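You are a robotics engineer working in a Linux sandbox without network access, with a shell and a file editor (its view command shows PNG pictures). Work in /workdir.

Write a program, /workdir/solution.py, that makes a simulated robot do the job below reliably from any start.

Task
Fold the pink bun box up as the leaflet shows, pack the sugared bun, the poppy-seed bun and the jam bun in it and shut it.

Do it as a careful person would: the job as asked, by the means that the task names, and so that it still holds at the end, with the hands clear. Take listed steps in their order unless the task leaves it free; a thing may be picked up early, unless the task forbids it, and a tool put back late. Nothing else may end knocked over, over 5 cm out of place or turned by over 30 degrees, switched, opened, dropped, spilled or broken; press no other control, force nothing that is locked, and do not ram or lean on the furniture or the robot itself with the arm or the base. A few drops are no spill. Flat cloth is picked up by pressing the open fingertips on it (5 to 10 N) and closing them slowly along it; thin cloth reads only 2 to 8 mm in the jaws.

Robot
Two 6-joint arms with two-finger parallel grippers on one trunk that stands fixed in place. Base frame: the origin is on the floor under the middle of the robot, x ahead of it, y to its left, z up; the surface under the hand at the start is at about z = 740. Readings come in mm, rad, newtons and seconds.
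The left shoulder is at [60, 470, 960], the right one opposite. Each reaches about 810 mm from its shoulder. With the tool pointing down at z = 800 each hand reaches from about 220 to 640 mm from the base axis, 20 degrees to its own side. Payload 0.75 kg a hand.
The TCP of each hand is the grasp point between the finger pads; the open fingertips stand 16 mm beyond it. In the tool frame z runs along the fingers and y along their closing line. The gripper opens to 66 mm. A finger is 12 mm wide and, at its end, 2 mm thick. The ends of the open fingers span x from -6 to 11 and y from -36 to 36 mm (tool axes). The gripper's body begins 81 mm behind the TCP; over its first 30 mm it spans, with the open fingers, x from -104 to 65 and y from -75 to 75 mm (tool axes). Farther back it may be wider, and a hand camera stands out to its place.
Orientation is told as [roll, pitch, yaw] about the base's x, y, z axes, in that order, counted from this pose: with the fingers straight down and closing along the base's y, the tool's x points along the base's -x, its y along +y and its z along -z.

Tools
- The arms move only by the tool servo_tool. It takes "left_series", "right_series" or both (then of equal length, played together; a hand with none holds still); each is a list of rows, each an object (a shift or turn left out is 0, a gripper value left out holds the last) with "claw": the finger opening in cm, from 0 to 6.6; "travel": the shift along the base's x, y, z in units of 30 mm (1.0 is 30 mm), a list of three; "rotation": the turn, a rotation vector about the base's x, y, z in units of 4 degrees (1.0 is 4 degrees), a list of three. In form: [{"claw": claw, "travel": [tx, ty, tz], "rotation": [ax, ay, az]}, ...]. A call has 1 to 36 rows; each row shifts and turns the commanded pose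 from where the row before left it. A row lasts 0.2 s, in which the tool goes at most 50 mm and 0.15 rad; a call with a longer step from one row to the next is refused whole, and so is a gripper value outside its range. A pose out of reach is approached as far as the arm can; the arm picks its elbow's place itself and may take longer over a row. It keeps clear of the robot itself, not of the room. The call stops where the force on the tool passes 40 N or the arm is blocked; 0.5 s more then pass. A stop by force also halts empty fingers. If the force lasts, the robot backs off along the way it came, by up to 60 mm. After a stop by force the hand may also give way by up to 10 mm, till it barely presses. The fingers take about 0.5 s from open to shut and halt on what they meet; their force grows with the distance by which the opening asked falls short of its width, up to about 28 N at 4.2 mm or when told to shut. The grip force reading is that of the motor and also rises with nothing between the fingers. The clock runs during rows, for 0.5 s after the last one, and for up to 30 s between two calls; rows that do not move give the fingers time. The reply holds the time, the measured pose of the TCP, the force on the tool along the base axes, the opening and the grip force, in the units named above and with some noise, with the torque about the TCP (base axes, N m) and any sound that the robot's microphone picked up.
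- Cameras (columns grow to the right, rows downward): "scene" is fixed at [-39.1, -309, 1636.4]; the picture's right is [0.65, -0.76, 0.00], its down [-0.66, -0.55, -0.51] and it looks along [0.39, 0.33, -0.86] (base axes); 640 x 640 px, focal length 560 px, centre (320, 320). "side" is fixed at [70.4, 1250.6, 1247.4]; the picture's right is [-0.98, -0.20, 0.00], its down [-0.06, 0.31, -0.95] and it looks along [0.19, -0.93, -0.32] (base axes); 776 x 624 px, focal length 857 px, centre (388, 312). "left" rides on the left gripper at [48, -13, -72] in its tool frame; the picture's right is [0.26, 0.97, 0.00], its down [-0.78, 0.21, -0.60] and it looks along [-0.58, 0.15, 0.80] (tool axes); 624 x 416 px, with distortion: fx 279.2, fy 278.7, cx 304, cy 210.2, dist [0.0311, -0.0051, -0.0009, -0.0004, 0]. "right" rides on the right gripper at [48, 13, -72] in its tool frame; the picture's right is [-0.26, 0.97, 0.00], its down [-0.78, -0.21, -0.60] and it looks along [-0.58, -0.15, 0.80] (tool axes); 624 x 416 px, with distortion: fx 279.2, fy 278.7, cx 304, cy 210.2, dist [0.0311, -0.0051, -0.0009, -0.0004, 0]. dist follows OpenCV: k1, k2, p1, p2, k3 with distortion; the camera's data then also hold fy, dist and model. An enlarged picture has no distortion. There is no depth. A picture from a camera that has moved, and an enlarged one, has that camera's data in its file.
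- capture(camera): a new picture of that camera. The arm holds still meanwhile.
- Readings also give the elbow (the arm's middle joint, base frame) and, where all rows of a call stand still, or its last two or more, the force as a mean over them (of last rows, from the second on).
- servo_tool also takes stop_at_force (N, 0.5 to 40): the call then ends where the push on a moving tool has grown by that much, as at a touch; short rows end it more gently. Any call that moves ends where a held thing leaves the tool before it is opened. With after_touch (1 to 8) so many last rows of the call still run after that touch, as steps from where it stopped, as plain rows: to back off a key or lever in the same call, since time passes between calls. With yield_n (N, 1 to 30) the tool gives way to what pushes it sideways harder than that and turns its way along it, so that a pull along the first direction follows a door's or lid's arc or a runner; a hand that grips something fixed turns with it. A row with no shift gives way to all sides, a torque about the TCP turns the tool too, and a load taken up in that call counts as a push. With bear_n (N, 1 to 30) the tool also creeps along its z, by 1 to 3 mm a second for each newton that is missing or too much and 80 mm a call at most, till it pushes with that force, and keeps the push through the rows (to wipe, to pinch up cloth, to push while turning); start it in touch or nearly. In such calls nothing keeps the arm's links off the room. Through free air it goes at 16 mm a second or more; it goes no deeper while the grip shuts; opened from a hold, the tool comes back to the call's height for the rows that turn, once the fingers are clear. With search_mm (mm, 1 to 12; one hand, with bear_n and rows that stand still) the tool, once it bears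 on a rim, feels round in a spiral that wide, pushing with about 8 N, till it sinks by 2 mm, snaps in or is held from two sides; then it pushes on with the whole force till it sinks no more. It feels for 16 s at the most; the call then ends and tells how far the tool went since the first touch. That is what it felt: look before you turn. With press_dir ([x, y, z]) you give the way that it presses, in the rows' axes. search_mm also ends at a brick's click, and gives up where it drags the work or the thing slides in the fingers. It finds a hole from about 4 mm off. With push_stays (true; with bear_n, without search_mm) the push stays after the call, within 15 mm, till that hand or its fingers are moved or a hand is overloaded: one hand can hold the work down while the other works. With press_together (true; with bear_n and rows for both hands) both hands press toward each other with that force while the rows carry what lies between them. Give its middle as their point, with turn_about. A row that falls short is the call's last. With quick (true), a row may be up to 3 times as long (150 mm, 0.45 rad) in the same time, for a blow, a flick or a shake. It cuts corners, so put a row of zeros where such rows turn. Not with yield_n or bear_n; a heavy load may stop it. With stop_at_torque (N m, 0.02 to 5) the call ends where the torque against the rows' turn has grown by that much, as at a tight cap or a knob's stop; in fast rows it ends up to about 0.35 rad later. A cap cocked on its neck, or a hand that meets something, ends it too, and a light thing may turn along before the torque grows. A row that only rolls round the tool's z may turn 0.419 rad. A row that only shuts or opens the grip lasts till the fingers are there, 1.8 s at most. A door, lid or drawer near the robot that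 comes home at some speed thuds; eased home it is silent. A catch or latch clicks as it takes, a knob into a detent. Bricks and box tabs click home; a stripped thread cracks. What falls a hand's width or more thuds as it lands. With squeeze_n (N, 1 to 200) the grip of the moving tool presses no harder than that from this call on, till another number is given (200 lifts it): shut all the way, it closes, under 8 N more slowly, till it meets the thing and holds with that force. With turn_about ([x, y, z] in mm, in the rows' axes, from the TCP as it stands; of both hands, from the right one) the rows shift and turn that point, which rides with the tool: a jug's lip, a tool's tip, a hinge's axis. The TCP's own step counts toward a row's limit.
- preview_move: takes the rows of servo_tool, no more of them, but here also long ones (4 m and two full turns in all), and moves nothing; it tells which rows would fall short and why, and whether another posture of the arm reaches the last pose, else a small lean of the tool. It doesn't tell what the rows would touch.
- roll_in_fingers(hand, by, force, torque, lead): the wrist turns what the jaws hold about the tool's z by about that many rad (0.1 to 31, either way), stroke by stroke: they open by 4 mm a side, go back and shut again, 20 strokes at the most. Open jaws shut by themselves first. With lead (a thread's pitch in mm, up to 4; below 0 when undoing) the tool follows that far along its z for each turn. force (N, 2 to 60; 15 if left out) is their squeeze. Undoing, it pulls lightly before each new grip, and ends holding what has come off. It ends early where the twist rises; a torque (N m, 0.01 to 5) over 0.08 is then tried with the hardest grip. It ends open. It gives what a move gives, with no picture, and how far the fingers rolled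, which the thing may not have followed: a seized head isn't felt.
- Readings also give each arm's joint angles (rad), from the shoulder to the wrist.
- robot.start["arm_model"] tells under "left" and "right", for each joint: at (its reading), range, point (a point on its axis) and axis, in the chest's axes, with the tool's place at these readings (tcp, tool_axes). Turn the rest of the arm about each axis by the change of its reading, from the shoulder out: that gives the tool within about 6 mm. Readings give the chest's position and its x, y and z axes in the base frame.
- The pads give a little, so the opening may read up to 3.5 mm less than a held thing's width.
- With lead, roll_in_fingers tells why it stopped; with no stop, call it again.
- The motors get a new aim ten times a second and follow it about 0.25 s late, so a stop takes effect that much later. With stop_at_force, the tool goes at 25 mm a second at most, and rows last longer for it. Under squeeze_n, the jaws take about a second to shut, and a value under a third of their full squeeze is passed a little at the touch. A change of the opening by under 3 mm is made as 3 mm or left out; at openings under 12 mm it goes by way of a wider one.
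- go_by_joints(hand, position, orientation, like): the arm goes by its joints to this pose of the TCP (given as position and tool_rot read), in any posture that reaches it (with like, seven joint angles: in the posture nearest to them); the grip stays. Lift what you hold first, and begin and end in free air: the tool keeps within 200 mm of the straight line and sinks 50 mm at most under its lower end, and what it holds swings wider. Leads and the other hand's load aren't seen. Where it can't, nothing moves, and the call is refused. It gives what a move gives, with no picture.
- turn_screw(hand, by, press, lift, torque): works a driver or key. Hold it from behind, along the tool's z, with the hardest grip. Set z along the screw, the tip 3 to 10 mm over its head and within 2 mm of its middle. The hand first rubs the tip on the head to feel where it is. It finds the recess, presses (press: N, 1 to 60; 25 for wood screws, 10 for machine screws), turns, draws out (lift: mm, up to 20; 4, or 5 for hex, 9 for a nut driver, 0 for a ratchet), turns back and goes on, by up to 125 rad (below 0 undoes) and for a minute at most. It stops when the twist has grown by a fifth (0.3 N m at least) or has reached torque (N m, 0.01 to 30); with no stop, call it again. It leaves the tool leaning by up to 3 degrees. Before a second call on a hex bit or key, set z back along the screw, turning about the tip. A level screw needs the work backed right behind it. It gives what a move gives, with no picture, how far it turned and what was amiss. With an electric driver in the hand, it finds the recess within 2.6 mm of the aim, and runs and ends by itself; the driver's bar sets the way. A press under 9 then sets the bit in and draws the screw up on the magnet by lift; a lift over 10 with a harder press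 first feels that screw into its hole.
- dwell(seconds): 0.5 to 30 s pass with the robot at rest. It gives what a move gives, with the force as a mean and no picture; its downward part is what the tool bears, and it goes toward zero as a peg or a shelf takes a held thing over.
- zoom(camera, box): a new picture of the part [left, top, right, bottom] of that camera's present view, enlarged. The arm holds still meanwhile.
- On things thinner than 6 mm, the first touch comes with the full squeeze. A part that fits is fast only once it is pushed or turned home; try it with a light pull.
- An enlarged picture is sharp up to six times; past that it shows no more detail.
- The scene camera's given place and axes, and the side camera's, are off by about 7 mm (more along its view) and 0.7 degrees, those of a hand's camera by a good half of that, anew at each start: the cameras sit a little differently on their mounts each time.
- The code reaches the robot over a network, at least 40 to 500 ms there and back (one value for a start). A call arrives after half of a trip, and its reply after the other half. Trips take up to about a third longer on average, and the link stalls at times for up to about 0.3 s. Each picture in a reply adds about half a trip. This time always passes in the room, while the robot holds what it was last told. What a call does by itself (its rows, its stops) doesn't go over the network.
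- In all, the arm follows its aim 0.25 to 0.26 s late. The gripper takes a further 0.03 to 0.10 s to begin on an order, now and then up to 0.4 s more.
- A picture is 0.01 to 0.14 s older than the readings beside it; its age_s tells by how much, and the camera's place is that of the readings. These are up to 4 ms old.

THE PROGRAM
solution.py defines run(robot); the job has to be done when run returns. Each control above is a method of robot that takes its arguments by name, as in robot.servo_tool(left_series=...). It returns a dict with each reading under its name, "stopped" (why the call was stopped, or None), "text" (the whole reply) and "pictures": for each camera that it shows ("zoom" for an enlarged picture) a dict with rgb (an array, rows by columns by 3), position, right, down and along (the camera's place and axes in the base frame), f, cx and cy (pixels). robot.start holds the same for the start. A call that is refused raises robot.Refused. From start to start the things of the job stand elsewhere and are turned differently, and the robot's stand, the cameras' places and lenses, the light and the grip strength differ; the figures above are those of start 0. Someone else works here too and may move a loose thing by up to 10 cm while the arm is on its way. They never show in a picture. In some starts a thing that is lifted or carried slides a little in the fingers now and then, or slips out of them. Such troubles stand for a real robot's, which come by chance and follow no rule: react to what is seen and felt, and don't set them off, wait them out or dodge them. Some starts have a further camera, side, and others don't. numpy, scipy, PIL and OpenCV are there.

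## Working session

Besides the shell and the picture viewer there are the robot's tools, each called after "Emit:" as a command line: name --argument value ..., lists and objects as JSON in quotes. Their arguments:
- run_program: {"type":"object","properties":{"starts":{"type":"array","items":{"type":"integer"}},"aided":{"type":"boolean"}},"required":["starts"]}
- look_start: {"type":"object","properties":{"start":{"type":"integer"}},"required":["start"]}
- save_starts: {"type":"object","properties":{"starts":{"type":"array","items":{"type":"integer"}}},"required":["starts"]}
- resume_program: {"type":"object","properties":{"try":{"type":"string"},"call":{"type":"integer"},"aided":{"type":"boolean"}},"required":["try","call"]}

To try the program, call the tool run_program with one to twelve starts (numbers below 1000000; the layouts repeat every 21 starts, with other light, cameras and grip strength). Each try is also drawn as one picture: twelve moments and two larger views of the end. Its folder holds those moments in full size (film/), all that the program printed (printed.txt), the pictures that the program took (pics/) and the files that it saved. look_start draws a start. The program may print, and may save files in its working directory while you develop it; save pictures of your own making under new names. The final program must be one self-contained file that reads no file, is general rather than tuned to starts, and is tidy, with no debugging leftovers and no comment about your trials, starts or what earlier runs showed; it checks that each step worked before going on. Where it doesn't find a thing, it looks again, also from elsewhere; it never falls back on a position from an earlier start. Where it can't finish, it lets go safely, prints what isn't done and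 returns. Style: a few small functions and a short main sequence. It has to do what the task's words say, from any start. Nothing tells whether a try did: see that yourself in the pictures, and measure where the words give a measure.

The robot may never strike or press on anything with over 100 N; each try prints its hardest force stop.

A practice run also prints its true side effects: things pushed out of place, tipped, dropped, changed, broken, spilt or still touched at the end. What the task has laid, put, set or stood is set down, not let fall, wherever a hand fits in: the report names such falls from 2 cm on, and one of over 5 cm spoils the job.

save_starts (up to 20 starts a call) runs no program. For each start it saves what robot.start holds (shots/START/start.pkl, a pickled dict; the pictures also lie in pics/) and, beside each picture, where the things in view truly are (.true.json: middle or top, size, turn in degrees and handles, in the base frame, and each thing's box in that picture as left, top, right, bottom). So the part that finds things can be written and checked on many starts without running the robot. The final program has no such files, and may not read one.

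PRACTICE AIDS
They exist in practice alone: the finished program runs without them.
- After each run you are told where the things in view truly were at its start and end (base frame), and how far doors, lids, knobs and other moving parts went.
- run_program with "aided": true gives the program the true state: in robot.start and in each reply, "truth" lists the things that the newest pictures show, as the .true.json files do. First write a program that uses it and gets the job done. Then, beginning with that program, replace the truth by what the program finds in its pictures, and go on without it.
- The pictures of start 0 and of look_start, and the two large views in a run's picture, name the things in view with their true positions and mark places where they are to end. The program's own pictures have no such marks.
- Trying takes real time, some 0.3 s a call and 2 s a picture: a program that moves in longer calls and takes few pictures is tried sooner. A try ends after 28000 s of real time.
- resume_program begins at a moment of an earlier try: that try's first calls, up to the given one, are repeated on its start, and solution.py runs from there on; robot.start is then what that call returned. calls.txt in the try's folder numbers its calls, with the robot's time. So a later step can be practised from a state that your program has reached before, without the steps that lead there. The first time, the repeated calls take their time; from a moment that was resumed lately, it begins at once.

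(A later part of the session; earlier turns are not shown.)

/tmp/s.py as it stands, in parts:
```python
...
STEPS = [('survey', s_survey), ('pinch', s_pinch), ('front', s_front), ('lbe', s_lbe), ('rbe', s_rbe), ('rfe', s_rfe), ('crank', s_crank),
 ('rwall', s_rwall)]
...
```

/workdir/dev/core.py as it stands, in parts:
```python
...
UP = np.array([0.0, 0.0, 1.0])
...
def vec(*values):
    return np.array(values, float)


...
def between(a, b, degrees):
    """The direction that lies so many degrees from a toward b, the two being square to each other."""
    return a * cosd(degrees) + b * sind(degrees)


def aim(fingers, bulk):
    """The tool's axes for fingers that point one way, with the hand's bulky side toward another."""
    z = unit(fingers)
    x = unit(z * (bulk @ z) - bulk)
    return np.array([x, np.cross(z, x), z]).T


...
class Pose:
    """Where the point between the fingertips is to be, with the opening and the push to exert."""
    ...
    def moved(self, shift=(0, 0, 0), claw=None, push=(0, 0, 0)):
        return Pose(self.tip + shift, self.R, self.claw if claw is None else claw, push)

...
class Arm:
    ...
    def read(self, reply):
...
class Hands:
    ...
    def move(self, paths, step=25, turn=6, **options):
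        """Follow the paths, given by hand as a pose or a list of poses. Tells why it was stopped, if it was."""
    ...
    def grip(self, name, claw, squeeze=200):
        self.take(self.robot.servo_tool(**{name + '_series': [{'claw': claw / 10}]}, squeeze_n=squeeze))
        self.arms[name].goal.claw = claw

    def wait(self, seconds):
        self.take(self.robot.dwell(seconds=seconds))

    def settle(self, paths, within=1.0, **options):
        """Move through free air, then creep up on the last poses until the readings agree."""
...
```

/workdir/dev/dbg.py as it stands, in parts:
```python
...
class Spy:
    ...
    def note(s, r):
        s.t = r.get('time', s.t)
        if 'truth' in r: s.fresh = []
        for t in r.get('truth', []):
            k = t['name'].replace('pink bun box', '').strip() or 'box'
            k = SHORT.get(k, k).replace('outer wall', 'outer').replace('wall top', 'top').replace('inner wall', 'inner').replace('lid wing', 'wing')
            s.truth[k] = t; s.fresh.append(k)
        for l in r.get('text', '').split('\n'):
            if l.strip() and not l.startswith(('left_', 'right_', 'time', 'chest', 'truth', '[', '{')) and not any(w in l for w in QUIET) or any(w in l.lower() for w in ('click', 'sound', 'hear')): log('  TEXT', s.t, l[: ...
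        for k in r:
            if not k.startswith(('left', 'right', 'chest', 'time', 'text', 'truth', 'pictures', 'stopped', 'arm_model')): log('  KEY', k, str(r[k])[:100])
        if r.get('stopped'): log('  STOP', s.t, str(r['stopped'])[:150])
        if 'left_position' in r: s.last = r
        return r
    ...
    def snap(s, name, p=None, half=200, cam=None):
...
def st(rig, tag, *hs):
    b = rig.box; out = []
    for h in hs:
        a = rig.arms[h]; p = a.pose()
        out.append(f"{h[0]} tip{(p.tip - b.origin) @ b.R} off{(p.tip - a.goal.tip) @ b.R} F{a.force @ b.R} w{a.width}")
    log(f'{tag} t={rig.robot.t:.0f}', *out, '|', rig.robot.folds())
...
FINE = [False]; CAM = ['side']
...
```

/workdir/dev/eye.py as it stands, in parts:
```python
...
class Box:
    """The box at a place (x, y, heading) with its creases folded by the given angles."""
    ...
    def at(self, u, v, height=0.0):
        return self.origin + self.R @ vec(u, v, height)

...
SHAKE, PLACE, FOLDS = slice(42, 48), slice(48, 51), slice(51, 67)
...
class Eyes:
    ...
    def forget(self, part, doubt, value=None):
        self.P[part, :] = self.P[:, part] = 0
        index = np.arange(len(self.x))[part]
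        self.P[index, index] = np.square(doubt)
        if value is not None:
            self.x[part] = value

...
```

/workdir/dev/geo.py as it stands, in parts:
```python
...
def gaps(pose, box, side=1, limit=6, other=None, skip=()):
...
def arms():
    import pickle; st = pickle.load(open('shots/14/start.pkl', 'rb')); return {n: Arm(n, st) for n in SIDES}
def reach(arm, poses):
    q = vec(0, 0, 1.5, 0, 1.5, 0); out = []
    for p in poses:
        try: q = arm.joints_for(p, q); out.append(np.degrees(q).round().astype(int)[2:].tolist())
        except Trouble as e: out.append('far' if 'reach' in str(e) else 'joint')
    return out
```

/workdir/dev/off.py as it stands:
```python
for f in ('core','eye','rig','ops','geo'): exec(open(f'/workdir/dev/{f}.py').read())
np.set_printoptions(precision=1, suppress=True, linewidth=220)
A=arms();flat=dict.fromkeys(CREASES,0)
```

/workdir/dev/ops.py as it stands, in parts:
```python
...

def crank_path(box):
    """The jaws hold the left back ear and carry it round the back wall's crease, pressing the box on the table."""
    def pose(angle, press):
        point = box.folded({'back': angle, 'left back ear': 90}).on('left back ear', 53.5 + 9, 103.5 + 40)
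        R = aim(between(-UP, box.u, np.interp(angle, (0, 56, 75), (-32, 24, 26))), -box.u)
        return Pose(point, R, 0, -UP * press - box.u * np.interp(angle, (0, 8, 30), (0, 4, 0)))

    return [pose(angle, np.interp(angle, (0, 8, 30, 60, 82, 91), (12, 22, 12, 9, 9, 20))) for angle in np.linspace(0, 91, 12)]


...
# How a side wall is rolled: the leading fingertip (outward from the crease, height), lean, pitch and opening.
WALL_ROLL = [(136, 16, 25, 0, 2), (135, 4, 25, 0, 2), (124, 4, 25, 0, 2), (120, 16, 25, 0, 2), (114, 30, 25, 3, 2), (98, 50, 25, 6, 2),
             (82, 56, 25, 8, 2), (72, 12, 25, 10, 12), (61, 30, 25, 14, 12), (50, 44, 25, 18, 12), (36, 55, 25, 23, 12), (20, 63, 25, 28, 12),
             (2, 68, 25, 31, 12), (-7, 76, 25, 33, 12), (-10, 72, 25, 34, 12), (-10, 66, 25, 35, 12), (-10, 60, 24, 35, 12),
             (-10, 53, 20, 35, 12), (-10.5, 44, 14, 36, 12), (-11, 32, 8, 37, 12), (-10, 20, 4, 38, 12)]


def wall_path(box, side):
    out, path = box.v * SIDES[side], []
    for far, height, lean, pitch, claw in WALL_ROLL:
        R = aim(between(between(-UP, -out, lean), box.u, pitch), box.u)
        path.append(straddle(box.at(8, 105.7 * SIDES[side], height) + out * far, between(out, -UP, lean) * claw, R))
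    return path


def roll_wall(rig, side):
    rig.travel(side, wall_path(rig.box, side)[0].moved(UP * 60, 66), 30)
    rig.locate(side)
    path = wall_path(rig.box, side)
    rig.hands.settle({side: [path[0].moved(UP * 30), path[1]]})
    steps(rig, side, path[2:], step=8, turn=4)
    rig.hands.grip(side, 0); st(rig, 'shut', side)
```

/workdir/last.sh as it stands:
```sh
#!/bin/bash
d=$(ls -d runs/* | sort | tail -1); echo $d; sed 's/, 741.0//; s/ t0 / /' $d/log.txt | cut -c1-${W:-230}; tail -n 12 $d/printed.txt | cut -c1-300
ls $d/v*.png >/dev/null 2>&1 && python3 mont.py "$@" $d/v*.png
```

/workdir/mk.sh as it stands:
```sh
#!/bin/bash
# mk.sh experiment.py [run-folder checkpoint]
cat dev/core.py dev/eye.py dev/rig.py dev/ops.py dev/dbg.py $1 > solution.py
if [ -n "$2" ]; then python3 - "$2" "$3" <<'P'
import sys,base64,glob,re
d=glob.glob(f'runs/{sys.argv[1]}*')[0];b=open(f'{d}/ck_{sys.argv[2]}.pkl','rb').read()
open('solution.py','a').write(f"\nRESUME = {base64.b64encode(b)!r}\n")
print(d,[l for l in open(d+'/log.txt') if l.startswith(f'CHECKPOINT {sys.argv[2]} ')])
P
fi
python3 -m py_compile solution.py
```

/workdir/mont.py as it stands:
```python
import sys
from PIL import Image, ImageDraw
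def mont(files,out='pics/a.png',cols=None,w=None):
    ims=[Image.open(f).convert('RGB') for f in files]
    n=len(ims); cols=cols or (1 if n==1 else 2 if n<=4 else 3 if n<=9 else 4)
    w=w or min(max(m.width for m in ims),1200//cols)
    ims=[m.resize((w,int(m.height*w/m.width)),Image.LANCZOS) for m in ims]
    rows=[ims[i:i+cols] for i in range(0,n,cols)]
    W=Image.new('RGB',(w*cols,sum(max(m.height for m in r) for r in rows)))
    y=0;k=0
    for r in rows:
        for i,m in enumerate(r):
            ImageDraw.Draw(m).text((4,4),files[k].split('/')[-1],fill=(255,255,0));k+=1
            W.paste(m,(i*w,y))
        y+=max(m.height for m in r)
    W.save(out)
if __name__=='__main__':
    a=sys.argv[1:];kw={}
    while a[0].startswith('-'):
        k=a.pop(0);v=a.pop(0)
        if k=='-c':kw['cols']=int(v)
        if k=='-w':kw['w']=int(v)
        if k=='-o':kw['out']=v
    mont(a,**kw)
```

Emit:
resume_program --try "035_start10" --call 323 --aided true

```text
start 10: the program ran to its end; ended at 532 s after 27 calls; force stops 0; side effects: bb box is still touched; bb box left back ear is still touched; picture: runs/041_start10/film.png
truly, at the start (base frame, mm): pink bun box middle [320.0, 189.0, 741.0], turned -112.0 degrees; sugared bun middle [425.0, -267.0, 762.0], turned -126.0 degrees; pink bun box inside top [324.0, 188.0, 742.0], turned -112.0 degrees; poppy-seed bun middle [357.0, -216.0, 762.0], turned -57.0 degrees; jam bun middle [289.0, -165.0, 762.0], turned 14.0 degrees; bun platter middle [357.0, -216.0, 745.0], turned 54.0 degrees; pink bun box right inner wall middle [244.0, 1.0, 741.0], turned to 0.0 degrees (shut 90.0, open 0.0); pink bun box right outer wall middle [269.0, 62.0, 741.0], turned to -0.0 degrees (shut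 90.0, open 0.0); pink bun box right front ear middle [196.0, 102.0, 741.0], turned to -0.0 degrees (shut 90.0, open 0.0); pink bun box right wall top middle [256.0, 31.0, 741.0], turned to 0.0 degrees (shut 90.0, open 0.0); pink bun box right back ear middle [349.0, 40.0, 741.0], turned to 0.0 degrees (shut 90.0, open 0.0); pink bun box front wall middle [242.0, 221.0, 741.0], turned to 0.0 degrees (shut 90.0, open 0.0); pink bun box right lid wing middle [432.0, 14.0, 741.0], turned to 0.0 degrees (shut 90.0, open 0.0); pink bun box back wall middle [399.0, 157.0, 741.0], turned to -0.0 degrees (shut 90.0, open 0.0); pink bun box lid middle [476.0, 126.0, 741.0], turned to -0.0 degrees (shut 90.0, open 0.0); pink bun box left front ear middle [291.0, 338.0, 741.0], turned to -0.0 degrees (shut 90.0, open 0.0)
truly, at the end (base frame, mm): pink bun box middle [357.0, 198.0, 741.0], turned -92.0 degrees; sugared bun middle [425.0, -267.0, 762.0], turned -126.0 degrees; pink bun box inside top [361.0, 198.0, 742.0], turned -92.0 degrees; poppy-seed bun middle [357.0, -216.0, 762.0], turned -57.0 degrees; jam bun middle [289.0, -165.0, 762.0], turned 14.0 degrees; pink bun box left back ear middle [390.0, 302.0, 770.0], turned to 86.8 degrees (shut 90.0, open 0.0); pink bun box left outer wall middle [363.0, 335.0, 741.0], turned to 0.9 degrees (shut 90.0, open 0.0); pink bun box right wall top middle [353.0, 91.0, 806.0], turned to 28.4 degrees (shut 90.0, open 0.0); pink bun box left front ear middle [305.0, 327.0, 770.0], turned to -0.3 degrees (shut 90.0, open 0.0); pink bun box left wall top middle [364.0, 368.0, 742.0], turned to 0.7 degrees (shut 90.0, open 0.0); pink bun box right lid wing middle [403.0, 76.0, 857.0], turned to 0.9 degrees (shut 90.0, open 0.0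); pink bun box right inner wall middle [354.0, 119.0, 794.0], turned to 91.1 degrees (shut 90.0, open 0.0); pink bun box right outer wall middle [353.0, 91.0, 773.0], turned to 87.1 degrees (shut 90.0, open 0.0); pink bun box right front ear middle [320.0, 96.0, 773.0], turned to 89.0 degrees (shut 90.0, open 0.0); pink bun box left inner wall middle [365.0, 400.0, 751.0], turned to 15.7 degrees (shut 90.0, open 0.0); pink bun box right back ear middle [382.0, 94.0, 770.0], turned to 89.7 degrees (shut 90.0, open 0.0)
truly, parts that move: pink bun box right inner wall turns from 90 (shut) to 0 (open) degrees: 0 at the start, 0 to 129.2 on the way, 91.1 at the end; pink bun box right outer wall turns from 90 (shut) to 0 (open) degrees: -0 at the start, -0 to 90.4 on the way, 87.1 at the end; pink bun box right front ear turns from 90 (shut) to 0 (open) degrees: -0 at the start, -0 to 90 on the way, 89 at the end; pink bun box right wall top turns from 90 (shut) to 0 (open) degrees: 0 at the start, 0 to 59.2 on the way, 28.4 at the end; pink bun box right back ear turns from 90 (shut) to 0 (open) degrees: 0 at the start, 0 to 89.7 on the way, 89.7 at the end; pink bun box front wall turns from 90 (shut) to 0 (open) degrees: 0 at the start, 0 to 0 on the way, 0 at the end; pink bun box right lid wing turns from 90 (shut) to 0 (open) degrees: 0 at the start, -1.4 to 1 on the way, 0.9 at the end; pink bun box back wall turns from 90 (shut) to 0 (open) degrees: -0 at the start, -0 to -0 on the way, -0 at the end
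```

```bash
cd /workdir && ./last.sh | sed 's/front?*=8. back?*=9. lbe=[89]. //; s/lo=1 //; s/li?*=16//'
```

```text
runs/041_start10
== seat2
  KEY taken 
 0 t=507 r tip[  6.  -93.7  34.3] off[-2.  -2.6 -3.5] F[-0.7 -3.8 -0.9] w31.8 | [359.0, 199.0] -2  rw=-1 rbe?=90 rfe=89 ro=88 rt=40 ri=101
 1 t=509 r tip[  7.1 -92.5  44.5] off[-0.9 -2.9 -9.1] F[ 0.9  4.3 -2.5] w35.8 | [359.0, 199.0, 744.0] -1 t2 lo=2  rw=-1 rbe?=90 rfe=89 ro=88 rt=39 ri=98
 2 t=510 r tip[  7.5 -98.2  58.9] off[-0.5 -3.4 -5.1] F[ 1.1  0.  -2.3] w29.2 | [359.0, 199.0, 744.0] -2 t2 lo=2  rw=-1 rbe?=90 rfe=89 ro=89 rt=38 ri=97
 3 t=512 r tip[   1.7 -102.6   59.5] off[-6.3 -1.3 -8.8] F[ 0.5  2.3 -0.3] w18.2 | [356.0, 199.0, 744.0] -3 t2 lo=2 lt=1  rbe?=90 rfe=89 ro=88 rt=26 ri=112
  KEY taken 
  KEY 3.74 times; it has an f, cx and cy of its own 
 4 t=514 r tip[   1.8 -103.3   59. ] off[-6.2 -1.5 -8.4] F[0.5 2.5 0. ] w16.4 | [356.0, 198.0, 744.0] -3 t2 lo=2 lt=1  rbe=90 rfe=89 ro=88 rt=15 ri=123
  KEY 3.74 times; it has an f, cx and cy of its own 
  KEY taken 
down 6 t=516 r tip[   3.1 -104.6   53.6] off[-4.9 -2.8 -9.7] F[-1.7 -3.4  3.4] w15.4 | [357.0, 199.0] -3 lt=1  rbe=90 rfe=89 ro=89 rt=13 ri=125
  KEY taken 
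down 12 t=518 r tip[   3.3 -104.4   53.9] off[-4.7 -2.6 -9.5] F[ 0.9 -1.2  4.5] w15.2 | [357.0, 199.0] -3 lt=1  rw=1 rbe=90 rfe=89 ro=89 rt=10 ri=128
  KEY taken 
down 18 t=520 r tip[   3.2 -104.7   53.8] off[-4.8 -2.8 -9.6] F[1.6 3.7 7.4] w15.2 | [357.0, 199.0] -3 lt=1  rw=1 rbe=90 rfe=89 ro=89 rt=10 ri=128
  KEY taken 
down 24 t=521 r tip[   3.1 -104.6   53.9] off[-4.9 -2.8 -9.5] F[ 3.8  2.4 11.6] w15.2 | [357.0, 199.0] -3 lt=1  rw=1 rbe=90 rfe=89 ro=89 rt=9 ri=129
  KEY taken 
wait t=525 r tip[   3.  -104.9   53.9] off[-5.  -3.  -9.5] F[ 3.1  2.7 12.1] w15.2 | [357.0, 199.0] -3 lt=1  rw=1 rbe=90 rfe=89 ro=89 rt=9 ri=129
  KEY 7.62 times; it has an f, cx and cy of its own 
  KEY taken 
up t=528 r tip[   7.3 -104.2   66.3] off[-0.7 -2.3 -1.1] F[-1.2 -2.7  1.4] w20.4 | [357.0, 198.0, 744.0] -2 t1 lo=2 lt=1  rw=1 rbe=90 rfe=89 ro=88 rt=28 ri=95
  KEY taken 
away t=530 r tip[ -11.  -133.6   98.8] off[ 3.   0.  -0.4] F[ 1.7  3.  -1.7] w20.2 | [357.0, 198.0] -2 lt=1  rw=1 rbe=90 rfe=89 ro=87 rt=28 ri=93
  KEY taken 
  KEY taken 
TRUE [357.0, 198.0] -2 lt=1  rw=1 rbe=90 rfe=89 ro=87 rt=28 ri=92
CHECKPOINT seat2 350
```

View /workdir/pics/a.png

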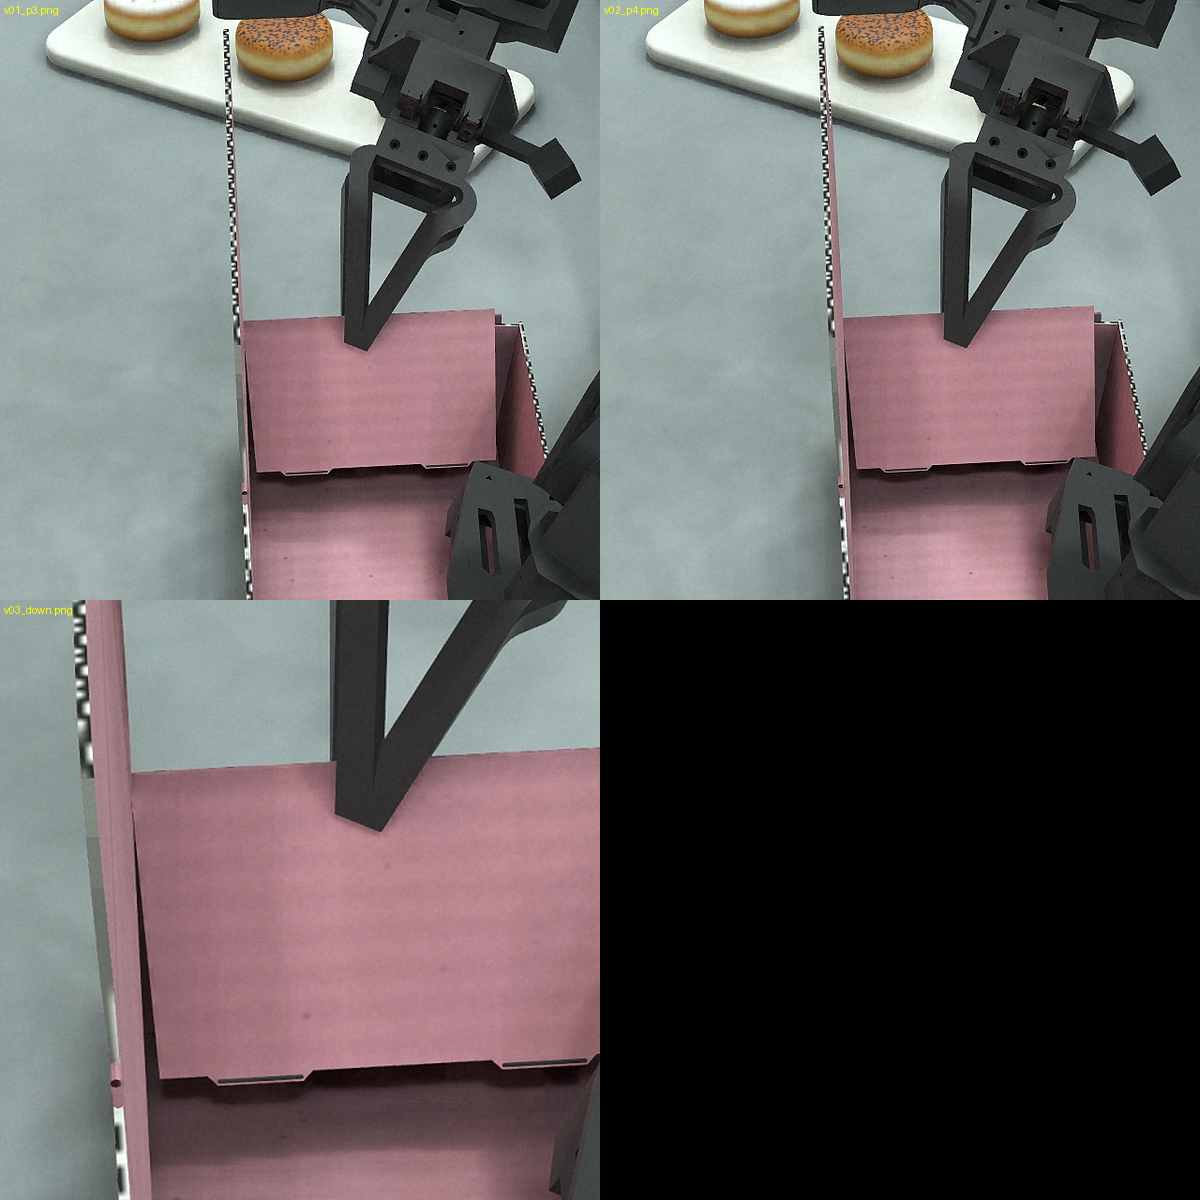

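```bash
cd /workdir && sed -i "s/'stopped', 'arm_model')): log/'stopped', 'arm_model', 'taken')) and 'times' not in k: log/" dev/dbg.py && cat > dev/t8.py <<'E'
exec(open('dev/off.py').read())
for y0 in (130,200):
  box=Box((352,y0,-2),{**flat,'front':84,'back':92,'left back ear':88,'right back ear':90,'right front ear':88,'right outer':87,'right top':28,'right inner':92})
  for lean,pitch,b in ((15,30,-1),(15,30,1),(25,20,-1),(25,20,1),(10,35,1),(20,10,1),(20,10,-1)):
    R=aim(between(between(-UP,box.v,lean),box.u,pitch),box.v*b)
    p=Pose(box.at(-5,-103,68),R,2)
    print(y0,lean,pitch,b,reach(A['right'],[p]),gaps(p,box,-1,other=crank_path(box)[-1]))
E
python3 dev/t8.py
```

```text
130 15 30 -1 ['joint'] {'f+/ro': 2, 'f+/rt': -1, 'f+/ri': 0, 'f-/ro': 2, 'f-/rt': -2, 'f-/ri': -2}
130 15 30 1 [[83, -39, 40, 4]] {'f+/ro': 1, 'f+/rt': -2, 'f+/ri': -2, 'f-/ro': 2, 'f-/rt': -1, 'f-/ri': 0}
130 25 20 -1 [[92, -21, 24, 168]] {'f+/ro': 2, 'f+/rt': -1, 'f+/ri': -1, 'f-/ro': 1, 'f-/rt': -2, 'f-/ri': -2}
130 25 20 1 [[90, -21, 25, -12]] {'f+/ro': 1, 'f+/rt': -2, 'f+/ri': -2, 'f-/ro': 2, 'f-/rt': -1, 'f-/ri': -1}
130 10 35 1 [[80, -44, 47, 9]] {'f+/ro': 2, 'f+/rt': -2, 'f+/ri': -2, 'f-/ro': 3, 'f-/rt': 0, 'f-/ri': 0}
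130 20 10 1 [[81, 0, 38, -29]] {'f+/ro': 2, 'f+/rt': -2, 'f+/ri': -2, 'f-/ro': 2, 'f-/rt': -1, 'f-/ri': -1, 'rail/lid': 4}
130 20 10 -1 [[83, 0, 37, 150]] {'f+/ro': 2, 'f+/rt': -1, 'f+/ri': -1, 'f-/ro': 2, 'f-/rt': -2, 'f-/ri': -2}
200 15 30 -1 ['joint'] {'f+/ro': 2, 'f+/rt': -1, 'f+/ri': 0, 'f-/ro': 2, 'f-/rt': -2, 'f-/ri': -2}
200 15 30 1 [[58, -32, 51, -3]] {'f+/ro': 1, 'f+/rt': -2, 'f+/ri': -2, 'f-/ro': 2, 'f-/rt': -1, 'f-/ri': 0}
200 25 20 -1 [[71, -18, 34, 166]] {'f+/ro': 2, 'f+/rt': -1, 'f+/ri': -1, 'f-/ro': 1, 'f-/rt': -2, 'f-/ri': -2}
200 25 20 1 [[69, -18, 36, -14]] {'f+/ro': 1, 'f+/rt': -2, 'f+/ri': -2, 'f-/ro': 2, 'f-/rt': -1, 'f-/ri': -1}
200 10 35 1 [[52, -38, 59, -1]] {'f+/ro': 2, 'f+/rt': -2, 'f+/ri': -2, 'f-/ro': 3, 'f-/rt': 0, 'f-/ri': 0}
200 20 10 1 [[57, -2, 50, -25]] {'f+/ro': 2, 'f+/rt': -2, 'f+/ri': -2, 'f-/ro': 2, 'f-/rt': -1, 'f-/ri': -1, 'rail/lid': 4}
200 20 10 -1 [[60, -2, 48, 155]] {'f+/ro': 2, 'f+/rt': -1, 'f+/ri': -1, 'f-/ro': 2, 'f-/rt': -2, 'f-/ri': -2}
```

```bash
cd /workdir && cat > dev/s7.py <<'E'
def s_seat3(rig):
    CAM[0] = 'scene'
    side = 'right'; arm = rig.arms[side]
    def probe(tag):
        rig.robot.capture(camera='scene'); st(rig, tag, side)
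    rig.eyes.forget(PLACE, vec(1, 1, 1), vec(357, 198, -2))
    box = rig.box
    R = aim(between(between(-UP, box.v, 15), box.u, 22), box.v)
    g = Pose(box.at(-5, -105.7 + 1.5, 68), R, 2)
    rig.move({side: g.moved(UP * 40)})
    rig.hands.settle({side: g.moved(UP * 8)}); probe('over')
    rig.robot.snap('over', rig.box.at(0, -100, 60), 60)
    for f, k in ((3, 0), (8, 1), (14, 2.5), (20, 3.5), (26, 3.5)):
        rig.move({side: g.moved(-UP * k + box.v * k, push=(-UP + rig.box.v * 0.1) * f)}, step=3); probe(f'down {f}')
    rig.hands.wait(3); probe('wait')
    rig.robot.snap('down', rig.box.at(0, -100, 50), 60)
    rig.move({side: g.moved(UP * 20)}, step=3); probe('up')
    rig.robot.snap('up', rig.box.at(0, -100, 50), 60)
STEPS += [('seat', None), ('seat2', None), ('seat3', s_seat3)]
E
cat dev/s5.py dev/s7.py > /tmp/s.py; ./mk.sh /tmp/s.py 041 seat2
```

```text
runs/041_start10 ['CHECKPOINT seat2 350\n']
```

Emit:
resume_program --try "041_start10" --call 350 --aided true

```text
start 10: the program ran to its end; ended at 560 s after 26 calls; force stops 0; side effects: bb box left back ear is still touched; picture: runs/042_start10/film.png
truly, at the start (base frame, mm): pink bun box middle [320.0, 189.0, 741.0], turned -112.0 degrees; sugared bun middle [425.0, -267.0, 762.0], turned -126.0 degrees; pink bun box inside top [324.0, 188.0, 742.0], turned -112.0 degrees; poppy-seed bun middle [357.0, -216.0, 762.0], turned -57.0 degrees; jam bun middle [289.0, -165.0, 762.0], turned 14.0 degrees; bun platter middle [357.0, -216.0, 745.0], turned 54.0 degrees; pink bun box right inner wall middle [244.0, 1.0, 741.0], turned to 0.0 degrees (shut 90.0, open 0.0); pink bun box right outer wall middle [269.0, 62.0, 741.0], turned to -0.0 degrees (shut 90.0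, open 0.0); pink bun box right front ear middle [196.0, 102.0, 741.0], turned to -0.0 degrees (shut 90.0, open 0.0); pink bun box right wall top middle [256.0, 31.0, 741.0], turned to 0.0 degrees (shut 90.0, open 0.0); pink bun box right back ear middle [349.0, 40.0, 741.0], turned to 0.0 degrees (shut 90.0, open 0.0); pink bun box front wall middle [242.0, 221.0, 741.0], turned to 0.0 degrees (shut 90.0, open 0.0); pink bun box right lid wing middle [432.0, 14.0, 741.0], turned to 0.0 degrees (shut 90.0, open 0.0); pink bun box back wall middle [399.0, 157.0, 741.0], turned to -0.0 degrees (shut 90.0, open 0.0); pink bun box lid middle [476.0, 126.0, 741.0], turned to -0.0 degrees (shut 90.0, open 0.0); pink bun box left front ear middle [291.0, 338.0, 741.0], turned to -0.0 degrees (shut 90.0, open 0.0)
truly, at the end (base frame, mm): pink bun box middle [357.0, 198.0, 741.0], turned -92.0 degrees; sugared bun middle [425.0, -267.0, 762.0], turned -126.0 degrees; pink bun box inside top [361.0, 198.0, 742.0], turned -92.0 degrees; poppy-seed bun middle [357.0, -216.0, 762.0], turned -57.0 degrees; jam bun middle [289.0, -165.0, 762.0], turned 14.0 degrees; pink bun box left back ear middle [390.0, 302.0, 770.0], turned to 86.9 degrees (shut 90.0, open 0.0); pink bun box left outer wall middle [363.0, 335.0, 741.0], turned to 0.7 degrees (shut 90.0, open 0.0); pink bun box right inner wall middle [352.0, 84.0, 803.0], turned to 68.0 degrees (shut 90.0, open 0.0); pink bun box right wall top middle [350.0, 54.0, 792.0], turned to 43.6 degrees (shut 90.0, open 0.0); pink bun box left front ear middle [305.0, 327.0, 770.0], turned to -0.3 degrees (shut 90.0, open 0.0); pink bun box left wall top middle [364.0, 368.0, 742.0], turned to 0.6 degrees (shut 90.0, open 0.0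); pink bun box right lid wing middle [402.0, 75.0, 857.0], turned to 0.9 degrees (shut 90.0, open 0.0); pink bun box right front ear middle [319.0, 95.0, 773.0], turned to 86.7 degrees (shut 90.0, open 0.0); pink bun box right outer wall middle [351.0, 73.0, 766.0], turned to 51.6 degrees (shut 90.0, open 0.0); pink bun box right back ear middle [381.0, 94.0, 770.0], turned to 89.7 degrees (shut 90.0, open 0.0); pink bun box left inner wall middle [365.0, 400.0, 751.0], turned to 15.7 degrees (shut 90.0, open 0.0)
truly, parts that move: pink bun box right inner wall turns from 90 (shut) to 0 (open) degrees: 0 at the start, 0 to 129.2 on the way, 68 at the end; pink bun box right outer wall turns from 90 (shut) to 0 (open) degrees: -0 at the start, -0 to 90 on the way, 51.6 at the end; pink bun box right front ear turns from 90 (shut) to 0 (open) degrees: -0 at the start, -0 to 89.6 on the way, 86.7 at the end; pink bun box right wall top turns from 90 (shut) to 0 (open) degrees: 0 at the start, 0 to 81.2 on the way, 43.6 at the end; pink bun box right back ear turns from 90 (shut) to 0 (open) degrees: 0 at the start, 0 to 89.7 on the way, 89.7 at the end; pink bun box front wall turns from 90 (shut) to 0 (open) degrees: 0 at the start, 0 to 0 on the way, 0 at the end; pink bun box right lid wing turns from 90 (shut) to 0 (open) degrees: 0 at the start, -1.4 to 1 on the way, 0.9 at the end; pink bun box back wall turns from 90 (shut) to 0 (open) degrees: -0 at the start, -0 to -0 on the way, -0 at the end
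```

```bash
cd /workdir && ./last.sh | sed 's/front?*=8. back?*=9. lbe=[89]. //; s/lo=1 //; s/li?*=16//'
```

```text
runs/042_start10
== seat3
over t=541 r tip[  -5.6 -103.9   75.9] off[-0.6  0.3 -0.1] F[ 1.9  4.3 -0.5] w3.2 | [357.0, 198.0] -2 lt=1  rw=1 rbe?=90 rfe=89 ro=86 rt=28 ri=88
down 3 t=543 r tip[  -6.3 -105.6   69.1] off[-1.3 -1.4  1.1] F[-2.6 -7.6  2.1] w3.0 | [357.0, 198.0] -2 lt=1  rw=1 rbe?=90 rfe=89 ro=86 rt=31 ri=85
down 8 t=545 r tip[  -6.4 -104.5   68.8] off[-1.4 -1.3  1.8] F[-2.6 -7.1  5.9] w2.4 | [357.0, 198.0] -2  rw=1 rbe?=90 rfe=89 ro=86 rt=36 ri=81
down 14 t=547 r tip[  -6.6 -102.3   67.8] off[-1.6 -0.6  2.3] F[-2.3 -6.6 12.3] w2.0 | [357.0, 198.0] -2  rw=1 rbe?=90 rfe=89 ro=87 rt=52 ri=68
down 20 t=548 r tip[  -6.8 -100.4   66.2] off[-1.8  0.3  1.7] F[ 2.3  2.7 17.2] w1.6 | [357.0, 198.0] -2  rw=1 rbe?=90 rfe=89 ro=88 rt=79 ri=50
down 26 t=550 r tip[  -7.  -100.    66.1] off[-2.   0.7  1.6] F[ 1.3  1.6 20.8] w1.2 | [357.0, 198.0] -2  rw=1 rbe?=90 rfe=89 ro=88 rt=80 ri=49
wait t=554 r tip[  -7.1 -100.1   66. ] off[-2.1  0.6  1.5] F[ 1.7  1.3 21.1] w1.2 | [357.0, 198.0] -2  rw=1 rbe?=90 rfe=89 ro=88 rt=81 ri=49
up t=557 r tip[  -8.2 -106.9   85.2] off[-3.2 -2.7 -2.8] F[-2.1 -2.9 -1.1] w3.2 | [357.0, 198.0] -2  rw=1 rbe=90 rfe=87 ro=52 rt=44 ri=68
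TRUE [357.0, 198.0] -2  rw=1 rbe=90 rfe=87 ro=52 rt=44 ri=68
CHECKPOINT seat3 376
```

View /workdir/pics/a.png

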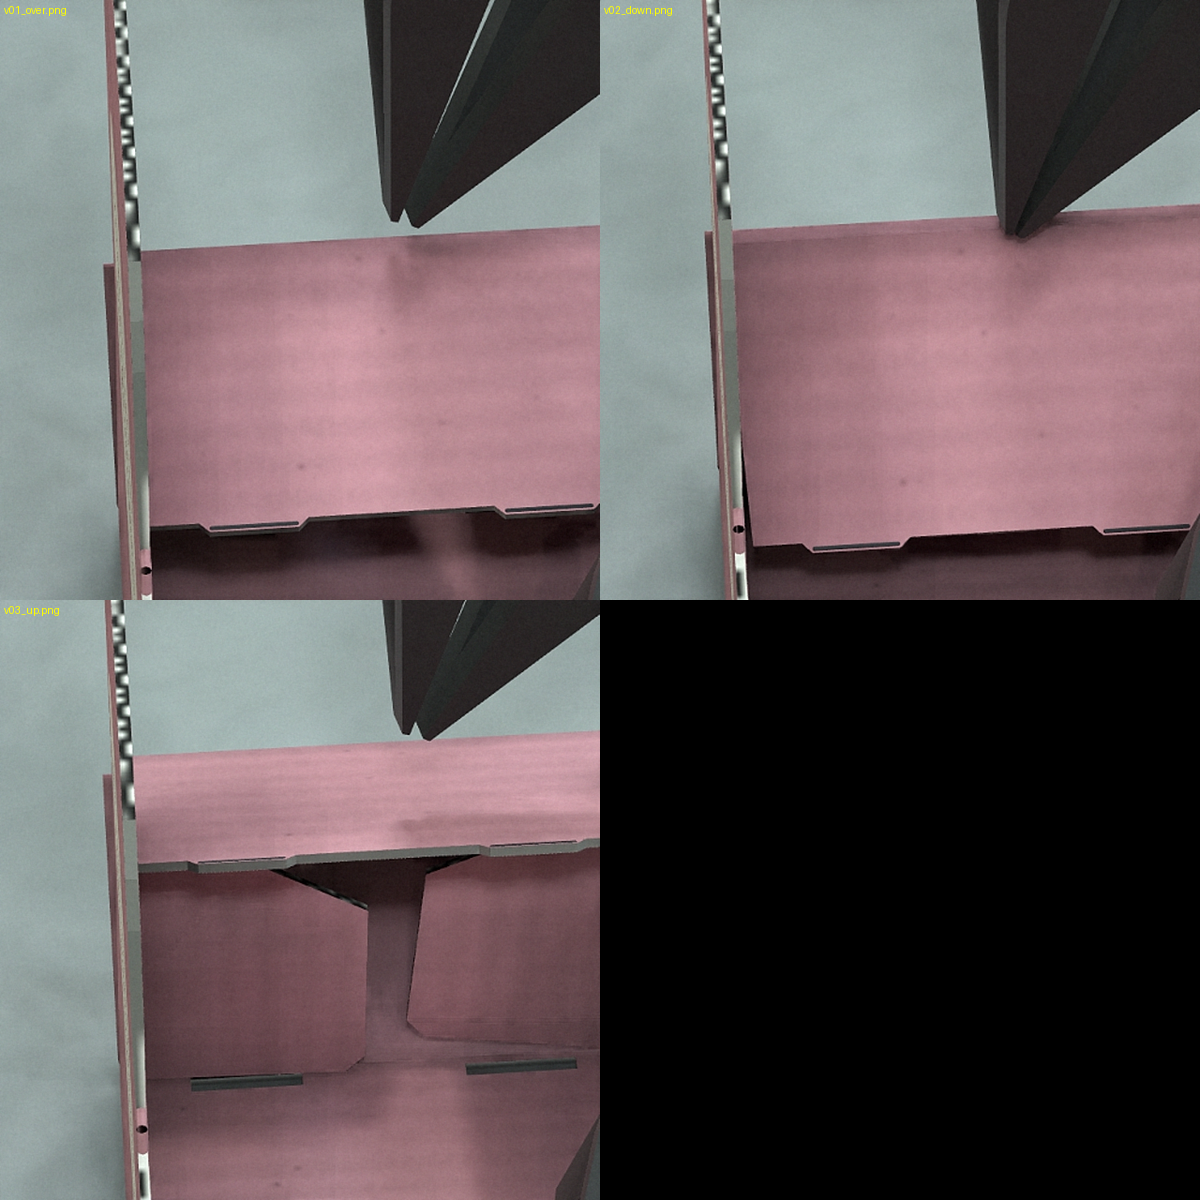

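```bash
cd /workdir && python3 - <<'E'
s=open('dev/s7.py').read()
s=s.replace("for f, k in ((3, 0), (8, 1), (14, 2.5), (20, 3.5), (26, 3.5)):","for f, k in ((3, 0), (6, 3), (9, 5), (14, 6), (20, 7), (26, 7)):")
s=s.replace("g.moved(-UP * k + box.v * k, push=(-UP + rig.box.v * 0.1) * f)","g.moved(-UP * k * 0.5 + box.v * k, push=(-UP + rig.box.v * 0.3) * f)")
s=s.replace("    rig.robot.snap('over', rig.box.at(0, -100, 60), 60)\n","")
open('dev/s7.py','w').write(s)
E
cat dev/s5.py dev/s7.py > /tmp/s.py; ./mk.sh /tmp/s.py 041 seat2
```

```text
runs/041_start10 ['CHECKPOINT seat2 350\n']
```

Emit:
resume_program --try "041_start10" --call 350 --aided true

```text
start 10: the program ran to its end; ended at 564 s after 29 calls; force stops 0; side effects: bb box left back ear is still touched; picture: runs/043_start10/film.png
truly, at the start (base frame, mm): pink bun box middle [320.0, 189.0, 741.0], turned -112.0 degrees; sugared bun middle [425.0, -267.0, 762.0], turned -126.0 degrees; pink bun box inside top [324.0, 188.0, 742.0], turned -112.0 degrees; poppy-seed bun middle [357.0, -216.0, 762.0], turned -57.0 degrees; jam bun middle [289.0, -165.0, 762.0], turned 14.0 degrees; bun platter middle [357.0, -216.0, 745.0], turned 54.0 degrees; pink bun box right inner wall middle [244.0, 1.0, 741.0], turned to 0.0 degrees (shut 90.0, open 0.0); pink bun box right outer wall middle [269.0, 62.0, 741.0], turned to -0.0 degrees (shut 90.0, open 0.0); pink bun box right front ear middle [196.0, 102.0, 741.0], turned to -0.0 degrees (shut 90.0, open 0.0); pink bun box right wall top middle [256.0, 31.0, 741.0], turned to 0.0 degrees (shut 90.0, open 0.0); pink bun box right back ear middle [349.0, 40.0, 741.0], turned to 0.0 degrees (shut 90.0, open 0.0); pink bun box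 front wall middle [242.0, 221.0, 741.0], turned to 0.0 degrees (shut 90.0, open 0.0); pink bun box right lid wing middle [432.0, 14.0, 741.0], turned to 0.0 degrees (shut 90.0, open 0.0); pink bun box back wall middle [399.0, 157.0, 741.0], turned to -0.0 degrees (shut 90.0, open 0.0); pink bun box lid middle [476.0, 126.0, 741.0], turned to -0.0 degrees (shut 90.0, open 0.0); pink bun box left front ear middle [291.0, 338.0, 741.0], turned to -0.0 degrees (shut 90.0, open 0.0)
truly, at the end (base frame, mm): pink bun box middle [356.0, 198.0, 741.0], turned -93.0 degrees; sugared bun middle [425.0, -267.0, 762.0], turned -126.0 degrees; pink bun box inside top [360.0, 198.0, 742.0], turned -93.0 degrees; poppy-seed bun middle [357.0, -216.0, 762.0], turned -57.0 degrees; jam bun middle [289.0, -165.0, 762.0], turned 14.0 degrees; pink bun box left back ear middle [390.0, 302.0, 770.0], turned to 87.1 degrees (shut 90.0, open 0.0); pink bun box left outer wall middle [363.0, 335.0, 741.0], turned to 0.7 degrees (shut 90.0, open 0.0); pink bun box right wall top middle [352.0, 94.0, 805.0], turned to 48.0 degrees (shut 90.0, open 0.0); pink bun box right inner wall middle [353.0, 121.0, 790.0], turned to 76.3 degrees (shut 90.0, open 0.0); pink bun box left front ear middle [305.0, 328.0, 770.0], turned to -0.3 degrees (shut 90.0, open 0.0); pink bun box left wall top middle [364.0, 368.0, 742.0], turned to 0.6 degrees (shut 90.0, open 0.0); pink bun box right lid wing middle [402.0, 76.0, 857.0], turned to 0.9 degrees (shut 90.0, open 0.0); pink bun box right outer wall middle [352.0, 92.0, 773.0], turned to 89.1 degrees (shut 90.0, open 0.0); pink bun box right front ear middle [318.0, 96.0, 773.0], turned to 89.3 degrees (shut 90.0, open 0.0); pink bun box right back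 ear middle [381.0, 94.0, 770.0], turned to 90.0 degrees (shut 90.0, open 0.0); pink bun box left inner wall middle [365.0, 400.0, 751.0], turned to 15.7 degrees (shut 90.0, open 0.0)
truly, parts that move: pink bun box right inner wall turns from 90 (shut) to 0 (open) degrees: 0 at the start, 0 to 91.2 on the way, 76.3 at the end; pink bun box right outer wall turns from 90 (shut) to 0 (open) degrees: -0 at the start, -0 to 90.4 on the way, 89.1 at the end; pink bun box right front ear turns from 90 (shut) to 0 (open) degrees: -0 at the start, -0 to 90.1 on the way, 89.3 at the end; pink bun box right wall top turns from 90 (shut) to 0 (open) degrees: 0 at the start, 0 to 72.9 on the way, 48 at the end; pink bun box right back ear turns from 90 (shut) to 0 (open) degrees: 0 at the start, 0 to 90.1 on the way, 90 at the end; pink bun box front wall turns from 90 (shut) to 0 (open) degrees: 0 at the start, 0 to 0 on the way, 0 at the end; pink bun box right lid wing turns from 90 (shut) to 0 (open) degrees: 0 at the start, 0 to 0.9 on the way, 0.9 at the end; pink bun box back wall turns from 90 (shut) to 0 (open) degrees: -0 at the start, -0 to -0 on the way, -0 at the end
```

```bash
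cd /workdir && ./last.sh | sed 's/front?*=8. back?*=9. lbe=[89]. //; s/lo=1 //; s/li?*=16//'
```

```text
runs/043_start10
== seat3
over t=543 r tip[  -5.7 -103.8   76.8] off[-0.7  0.4  0.8] F[ 0.2  0.9 -0.9] w3.2 | [357.0, 198.0] -2 lt=1  rw=1 rbe=90 rfe=89 ro=86 rt=28 ri=87
down 3 t=545 r tip[  -6.6 -103.6   70.2] off[-1.6  0.6  2.2] F[1.  2.2 1.2] w3.2 | [357.0, 198.0] -2  rw=1 rbe=90 rfe=89 ro=85 rt=32 ri=83
down 6 t=547 r tip[  -6.5 -100.8   69.3] off[-1.5  0.4  2.8] F[ 0.4 -0.4  7.6] w2.8 | [357.0, 198.0] -2  rw=1 rbe=90 rfe=89 ro=87 rt=36 ri=83
down 9 t=548 r tip[ -6.6 -97.2  69. ] off[-1.6  2.   3.5] F[1.1 0.6 7.6] w2.4 | [357.0, 198.0] -2  rw=1 rbe=90 rfe=90 ro=90 rt=44 ri=83
down 14 t=550 r tip[ -6.9 -95.6  68.1] off[-1.9  2.6  3.1] F[ 3.4  2.5 12.5] w1.8 | [357.0, 198.0] -2  rw=1 rbe=90 rfe=90 ro=90 rt=57 ri=71
down 20 t=552 r tip[ -7.1 -94.7  67.3] off[-2.1  2.5  2.8] F[ 2.7 -2.1 17.7] w1.6 | [357.0, 198.0] -2  rw=1 rbe=90 rfe=90 ro=90 rt=68 ri=61
down 26 t=554 r tip[ -7.5 -94.8  67. ] off[-2.5  2.4  2.5] F[ 1.9 -7.7 19.8] w0.8 | [357.0, 198.0] -2  rw=1 rbe=90 rfe=90 ro=90 rt=70 ri=59
wait t=557 r tip[ -7.5 -94.9  66.9] off[-2.5  2.3  2.4] F[ 2.4 -3.4 21.4] w1.2 | [357.0, 198.0] -2  rw=1 rbe=90 rfe=90 ro=90 rt=73 ri=59
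up t=561 r tip[  -8.8 -102.8   87.3] off[-3.8  1.4 -0.7] F[ 1.2  3.8 -0.9] w3.2 | [357.0, 198.0] -2  rw=1 rbe=90 rfe=89 ro=89 rt=51 ri=76
TRUE [357.0, 198.0] -3  rw=1 rbe=90 rfe=89 ro=89 rt=49 ri=76
CHECKPOINT seat3 379
```

```bash
cd /workdir && python3 - <<'E'
s=open('dev/ops.py').read()
i=s.index('WALL_ROLL = ['); j=s.index('def wall_path')
s=s[:i]+'''WALL_ROLL = [(136, 16, 25, 0, 2), (135, 4, 25, 0, 2), (124, 4, 25, 0, 2), (120, 16, 25, 0, 2), (114, 30, 25, 3, 2), (98, 50, 25, 6, 2),
             (82, 56, 25, 8, 2), (72, 12, 25, 10, 12), (62, 26, 25, 14, 12), (50, 38, 25, 18, 12), (35, 48, 25, 23, 12), (18, 54, 25, 28, 12),
             (3, 58, 28, 31, 12), (-6, 77, 32, 32, 18), (-18, 76, 32, 33, 24), (-20, 66, 28, 34, 25), (-19, 56, 22, 35, 22),
             (-16, 46, 15, 36, 18), (-13, 34, 8, 37, 14), (-11, 24, 4, 38, 12)]


'''+s[j:]
s=s.replace("def crank_path(box):","def crank_path(box, end=87):").replace("(0, 8, 30, 60, 82, 91), (12, 22, 12, 9, 9, 20))) for angle in np.linspace(0, 91, 12)]","(0, 8, 30, 60, 82, 91), (12, 22, 12, 9, 9, 9))) for angle in np.linspace(0, end, 12)]")
open('dev/ops.py','w').write(s)
E
cat > dev/s7.py <<'E'
def s_rwall(rig):
    CAM[0] = 'scene'
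    side = 'right'; arm = rig.arms[side]
    def probe(tag):
        rig.robot.capture(camera='scene'); st(rig, tag, side)
    rig.move({'left': crank_path(rig.box, 84)[-1]}, step=2); rig.robot.capture(camera='side'); st(rig, 'back', 'left')
    FINE[0] = (16,)
    roll_wall(rig, 'right')
    g = arm.goal
    rig.move({side: g.moved(claw=0, push=-UP * 24)}, step=3); probe('push')
    rig.move({side: g.moved(claw=0)}, step=3)
    rig.hands.grip(side, 30); probe('open')
STEPS[-1] = ('rwall', s_rwall)
E
cat dev/s5.py dev/s7.py > /tmp/s.py; ./mk.sh /tmp/s.py 032 crank
```

```text
runs/032_start10 ['CHECKPOINT crank 247\n']
```

Emit:
resume_program --try "032_start10" --call 247 --aided true

```text
start 10: the program ran to its end; ended at 480 s after 42 calls; force stops 0; side effects: bb box left back ear is still touched; bb box right inner is still touched; picture: runs/044_start10/film.png
truly, at the start (base frame, mm): pink bun box middle [320.0, 189.0, 741.0], turned -112.0 degrees; sugared bun middle [425.0, -267.0, 762.0], turned -126.0 degrees; pink bun box inside top [324.0, 188.0, 742.0], turned -112.0 degrees; poppy-seed bun middle [357.0, -216.0, 762.0], turned -57.0 degrees; jam bun middle [289.0, -165.0, 762.0], turned 14.0 degrees; bun platter middle [357.0, -216.0, 745.0], turned 54.0 degrees; pink bun box right inner wall middle [244.0, 1.0, 741.0], turned to 0.0 degrees (shut 90.0, open 0.0); pink bun box right outer wall middle [269.0, 62.0, 741.0], turned to -0.0 degrees (shut 90.0, open 0.0); pink bun box right front ear middle [196.0, 102.0, 741.0], turned to -0.0 degrees (shut 90.0, open 0.0); pink bun box right wall top middle [256.0, 31.0, 741.0], turned to 0.0 degrees (shut 90.0, open 0.0); pink bun box right back ear middle [349.0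, 40.0, 741.0], turned to 0.0 degrees (shut 90.0, open 0.0); pink bun box front wall middle [242.0, 221.0, 741.0], turned to 0.0 degrees (shut 90.0, open 0.0); pink bun box right lid wing middle [432.0, 14.0, 741.0], turned to 0.0 degrees (shut 90.0, open 0.0); pink bun box back wall middle [399.0, 157.0, 741.0], turned to -0.0 degrees (shut 90.0, open 0.0); pink bun box lid middle [476.0, 126.0, 741.0], turned to -0.0 degrees (shut 90.0, open 0.0); pink bun box left front ear middle [291.0, 338.0, 741.0], turned to -0.0 degrees (shut 90.0, open 0.0)
truly, at the end (base frame, mm): pink bun box middle [354.0, 200.0, 742.0], turned -95.0 degrees; sugared bun middle [425.0, -267.0, 762.0], turned -126.0 degrees; pink bun box inside top [358.0, 200.0, 743.0], turned -95.0 degrees; poppy-seed bun middle [357.0, -216.0, 762.0], turned -57.0 degrees; jam bun middle [289.0, -165.0, 762.0], turned 14.0 degrees; pink bun box right outer wall middle [345.0, 95.0, 773.0], turned to 89.6 degrees (shut 90.0, open 0.0); pink bun box right inner wall middle [346.0, 107.0, 779.0], turned to 120.8 degrees (shut 90.0, open 0.0); pink bun box right wall top middle [345.0, 96.0, 806.0], turned to 42.5 degrees (shut 90.0, open 0.0); pink bun box right back ear middle [376.0, 95.0, 773.0], turned to 89.5 degrees (shut 90.0, open 0.0); pink bun box left back ear middle [392.0, 302.0, 773.0], turned to 89.1 degrees (shut 90.0, open 0.0); pink bun box right front ear middle [313.0, 100.0, 773.0], turned to 89.4 degrees (shut 90.0, open 0.0); pink bun box left outer wall middle [365.0, 337.0, 742.0], turned to 0.2 degrees (shut 90.0, open 0.0); pink bun box left front ear middle [307.0, 332.0, 770.0], turned to -0.3 degrees (shut 90.0, open 0.0); pink bun box left wall top middle [368.0, 370.0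, 742.0], turned to 0.5 degrees (shut 90.0, open 0.0); pink bun box right lid wing middle [397.0, 76.0, 859.0], turned to -0.1 degrees (shut 90.0, open 0.0); pink bun box left inner wall middle [370.0, 402.0, 751.0], turned to 15.7 degrees (shut 90.0, open 0.0)
truly, parts that move: pink bun box right inner wall turns from 90 (shut) to 0 (open) degrees: 0 at the start, 0 to 137.6 on the way, 120.8 at the end; pink bun box right outer wall turns from 90 (shut) to 0 (open) degrees: -0 at the start, -0 to 90.4 on the way, 89.6 at the end; pink bun box right front ear turns from 90 (shut) to 0 (open) degrees: -0 at the start, -0 to 90 on the way, 89.4 at the end; pink bun box right wall top turns from 90 (shut) to 0 (open) degrees: 0 at the start, -1.2 to 55.3 on the way, 42.5 at the end; pink bun box right back ear turns from 90 (shut) to 0 (open) degrees: 0 at the start, 0 to 96.8 on the way, 89.5 at the end; pink bun box front wall turns from 90 (shut) to 0 (open) degrees: 0 at the start, 0 to 83.9 on the way, 83.9 at the end; pink bun box right lid wing turns from 90 (shut) to 0 (open) degrees: 0 at the start, -0.1 to 0.2 on the way, -0.1 at the end; pink bun box back wall turns from 90 (shut) to 0 (open) degrees: -0 at the start, -0 to 92.1 on the way, 90 at the end
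```

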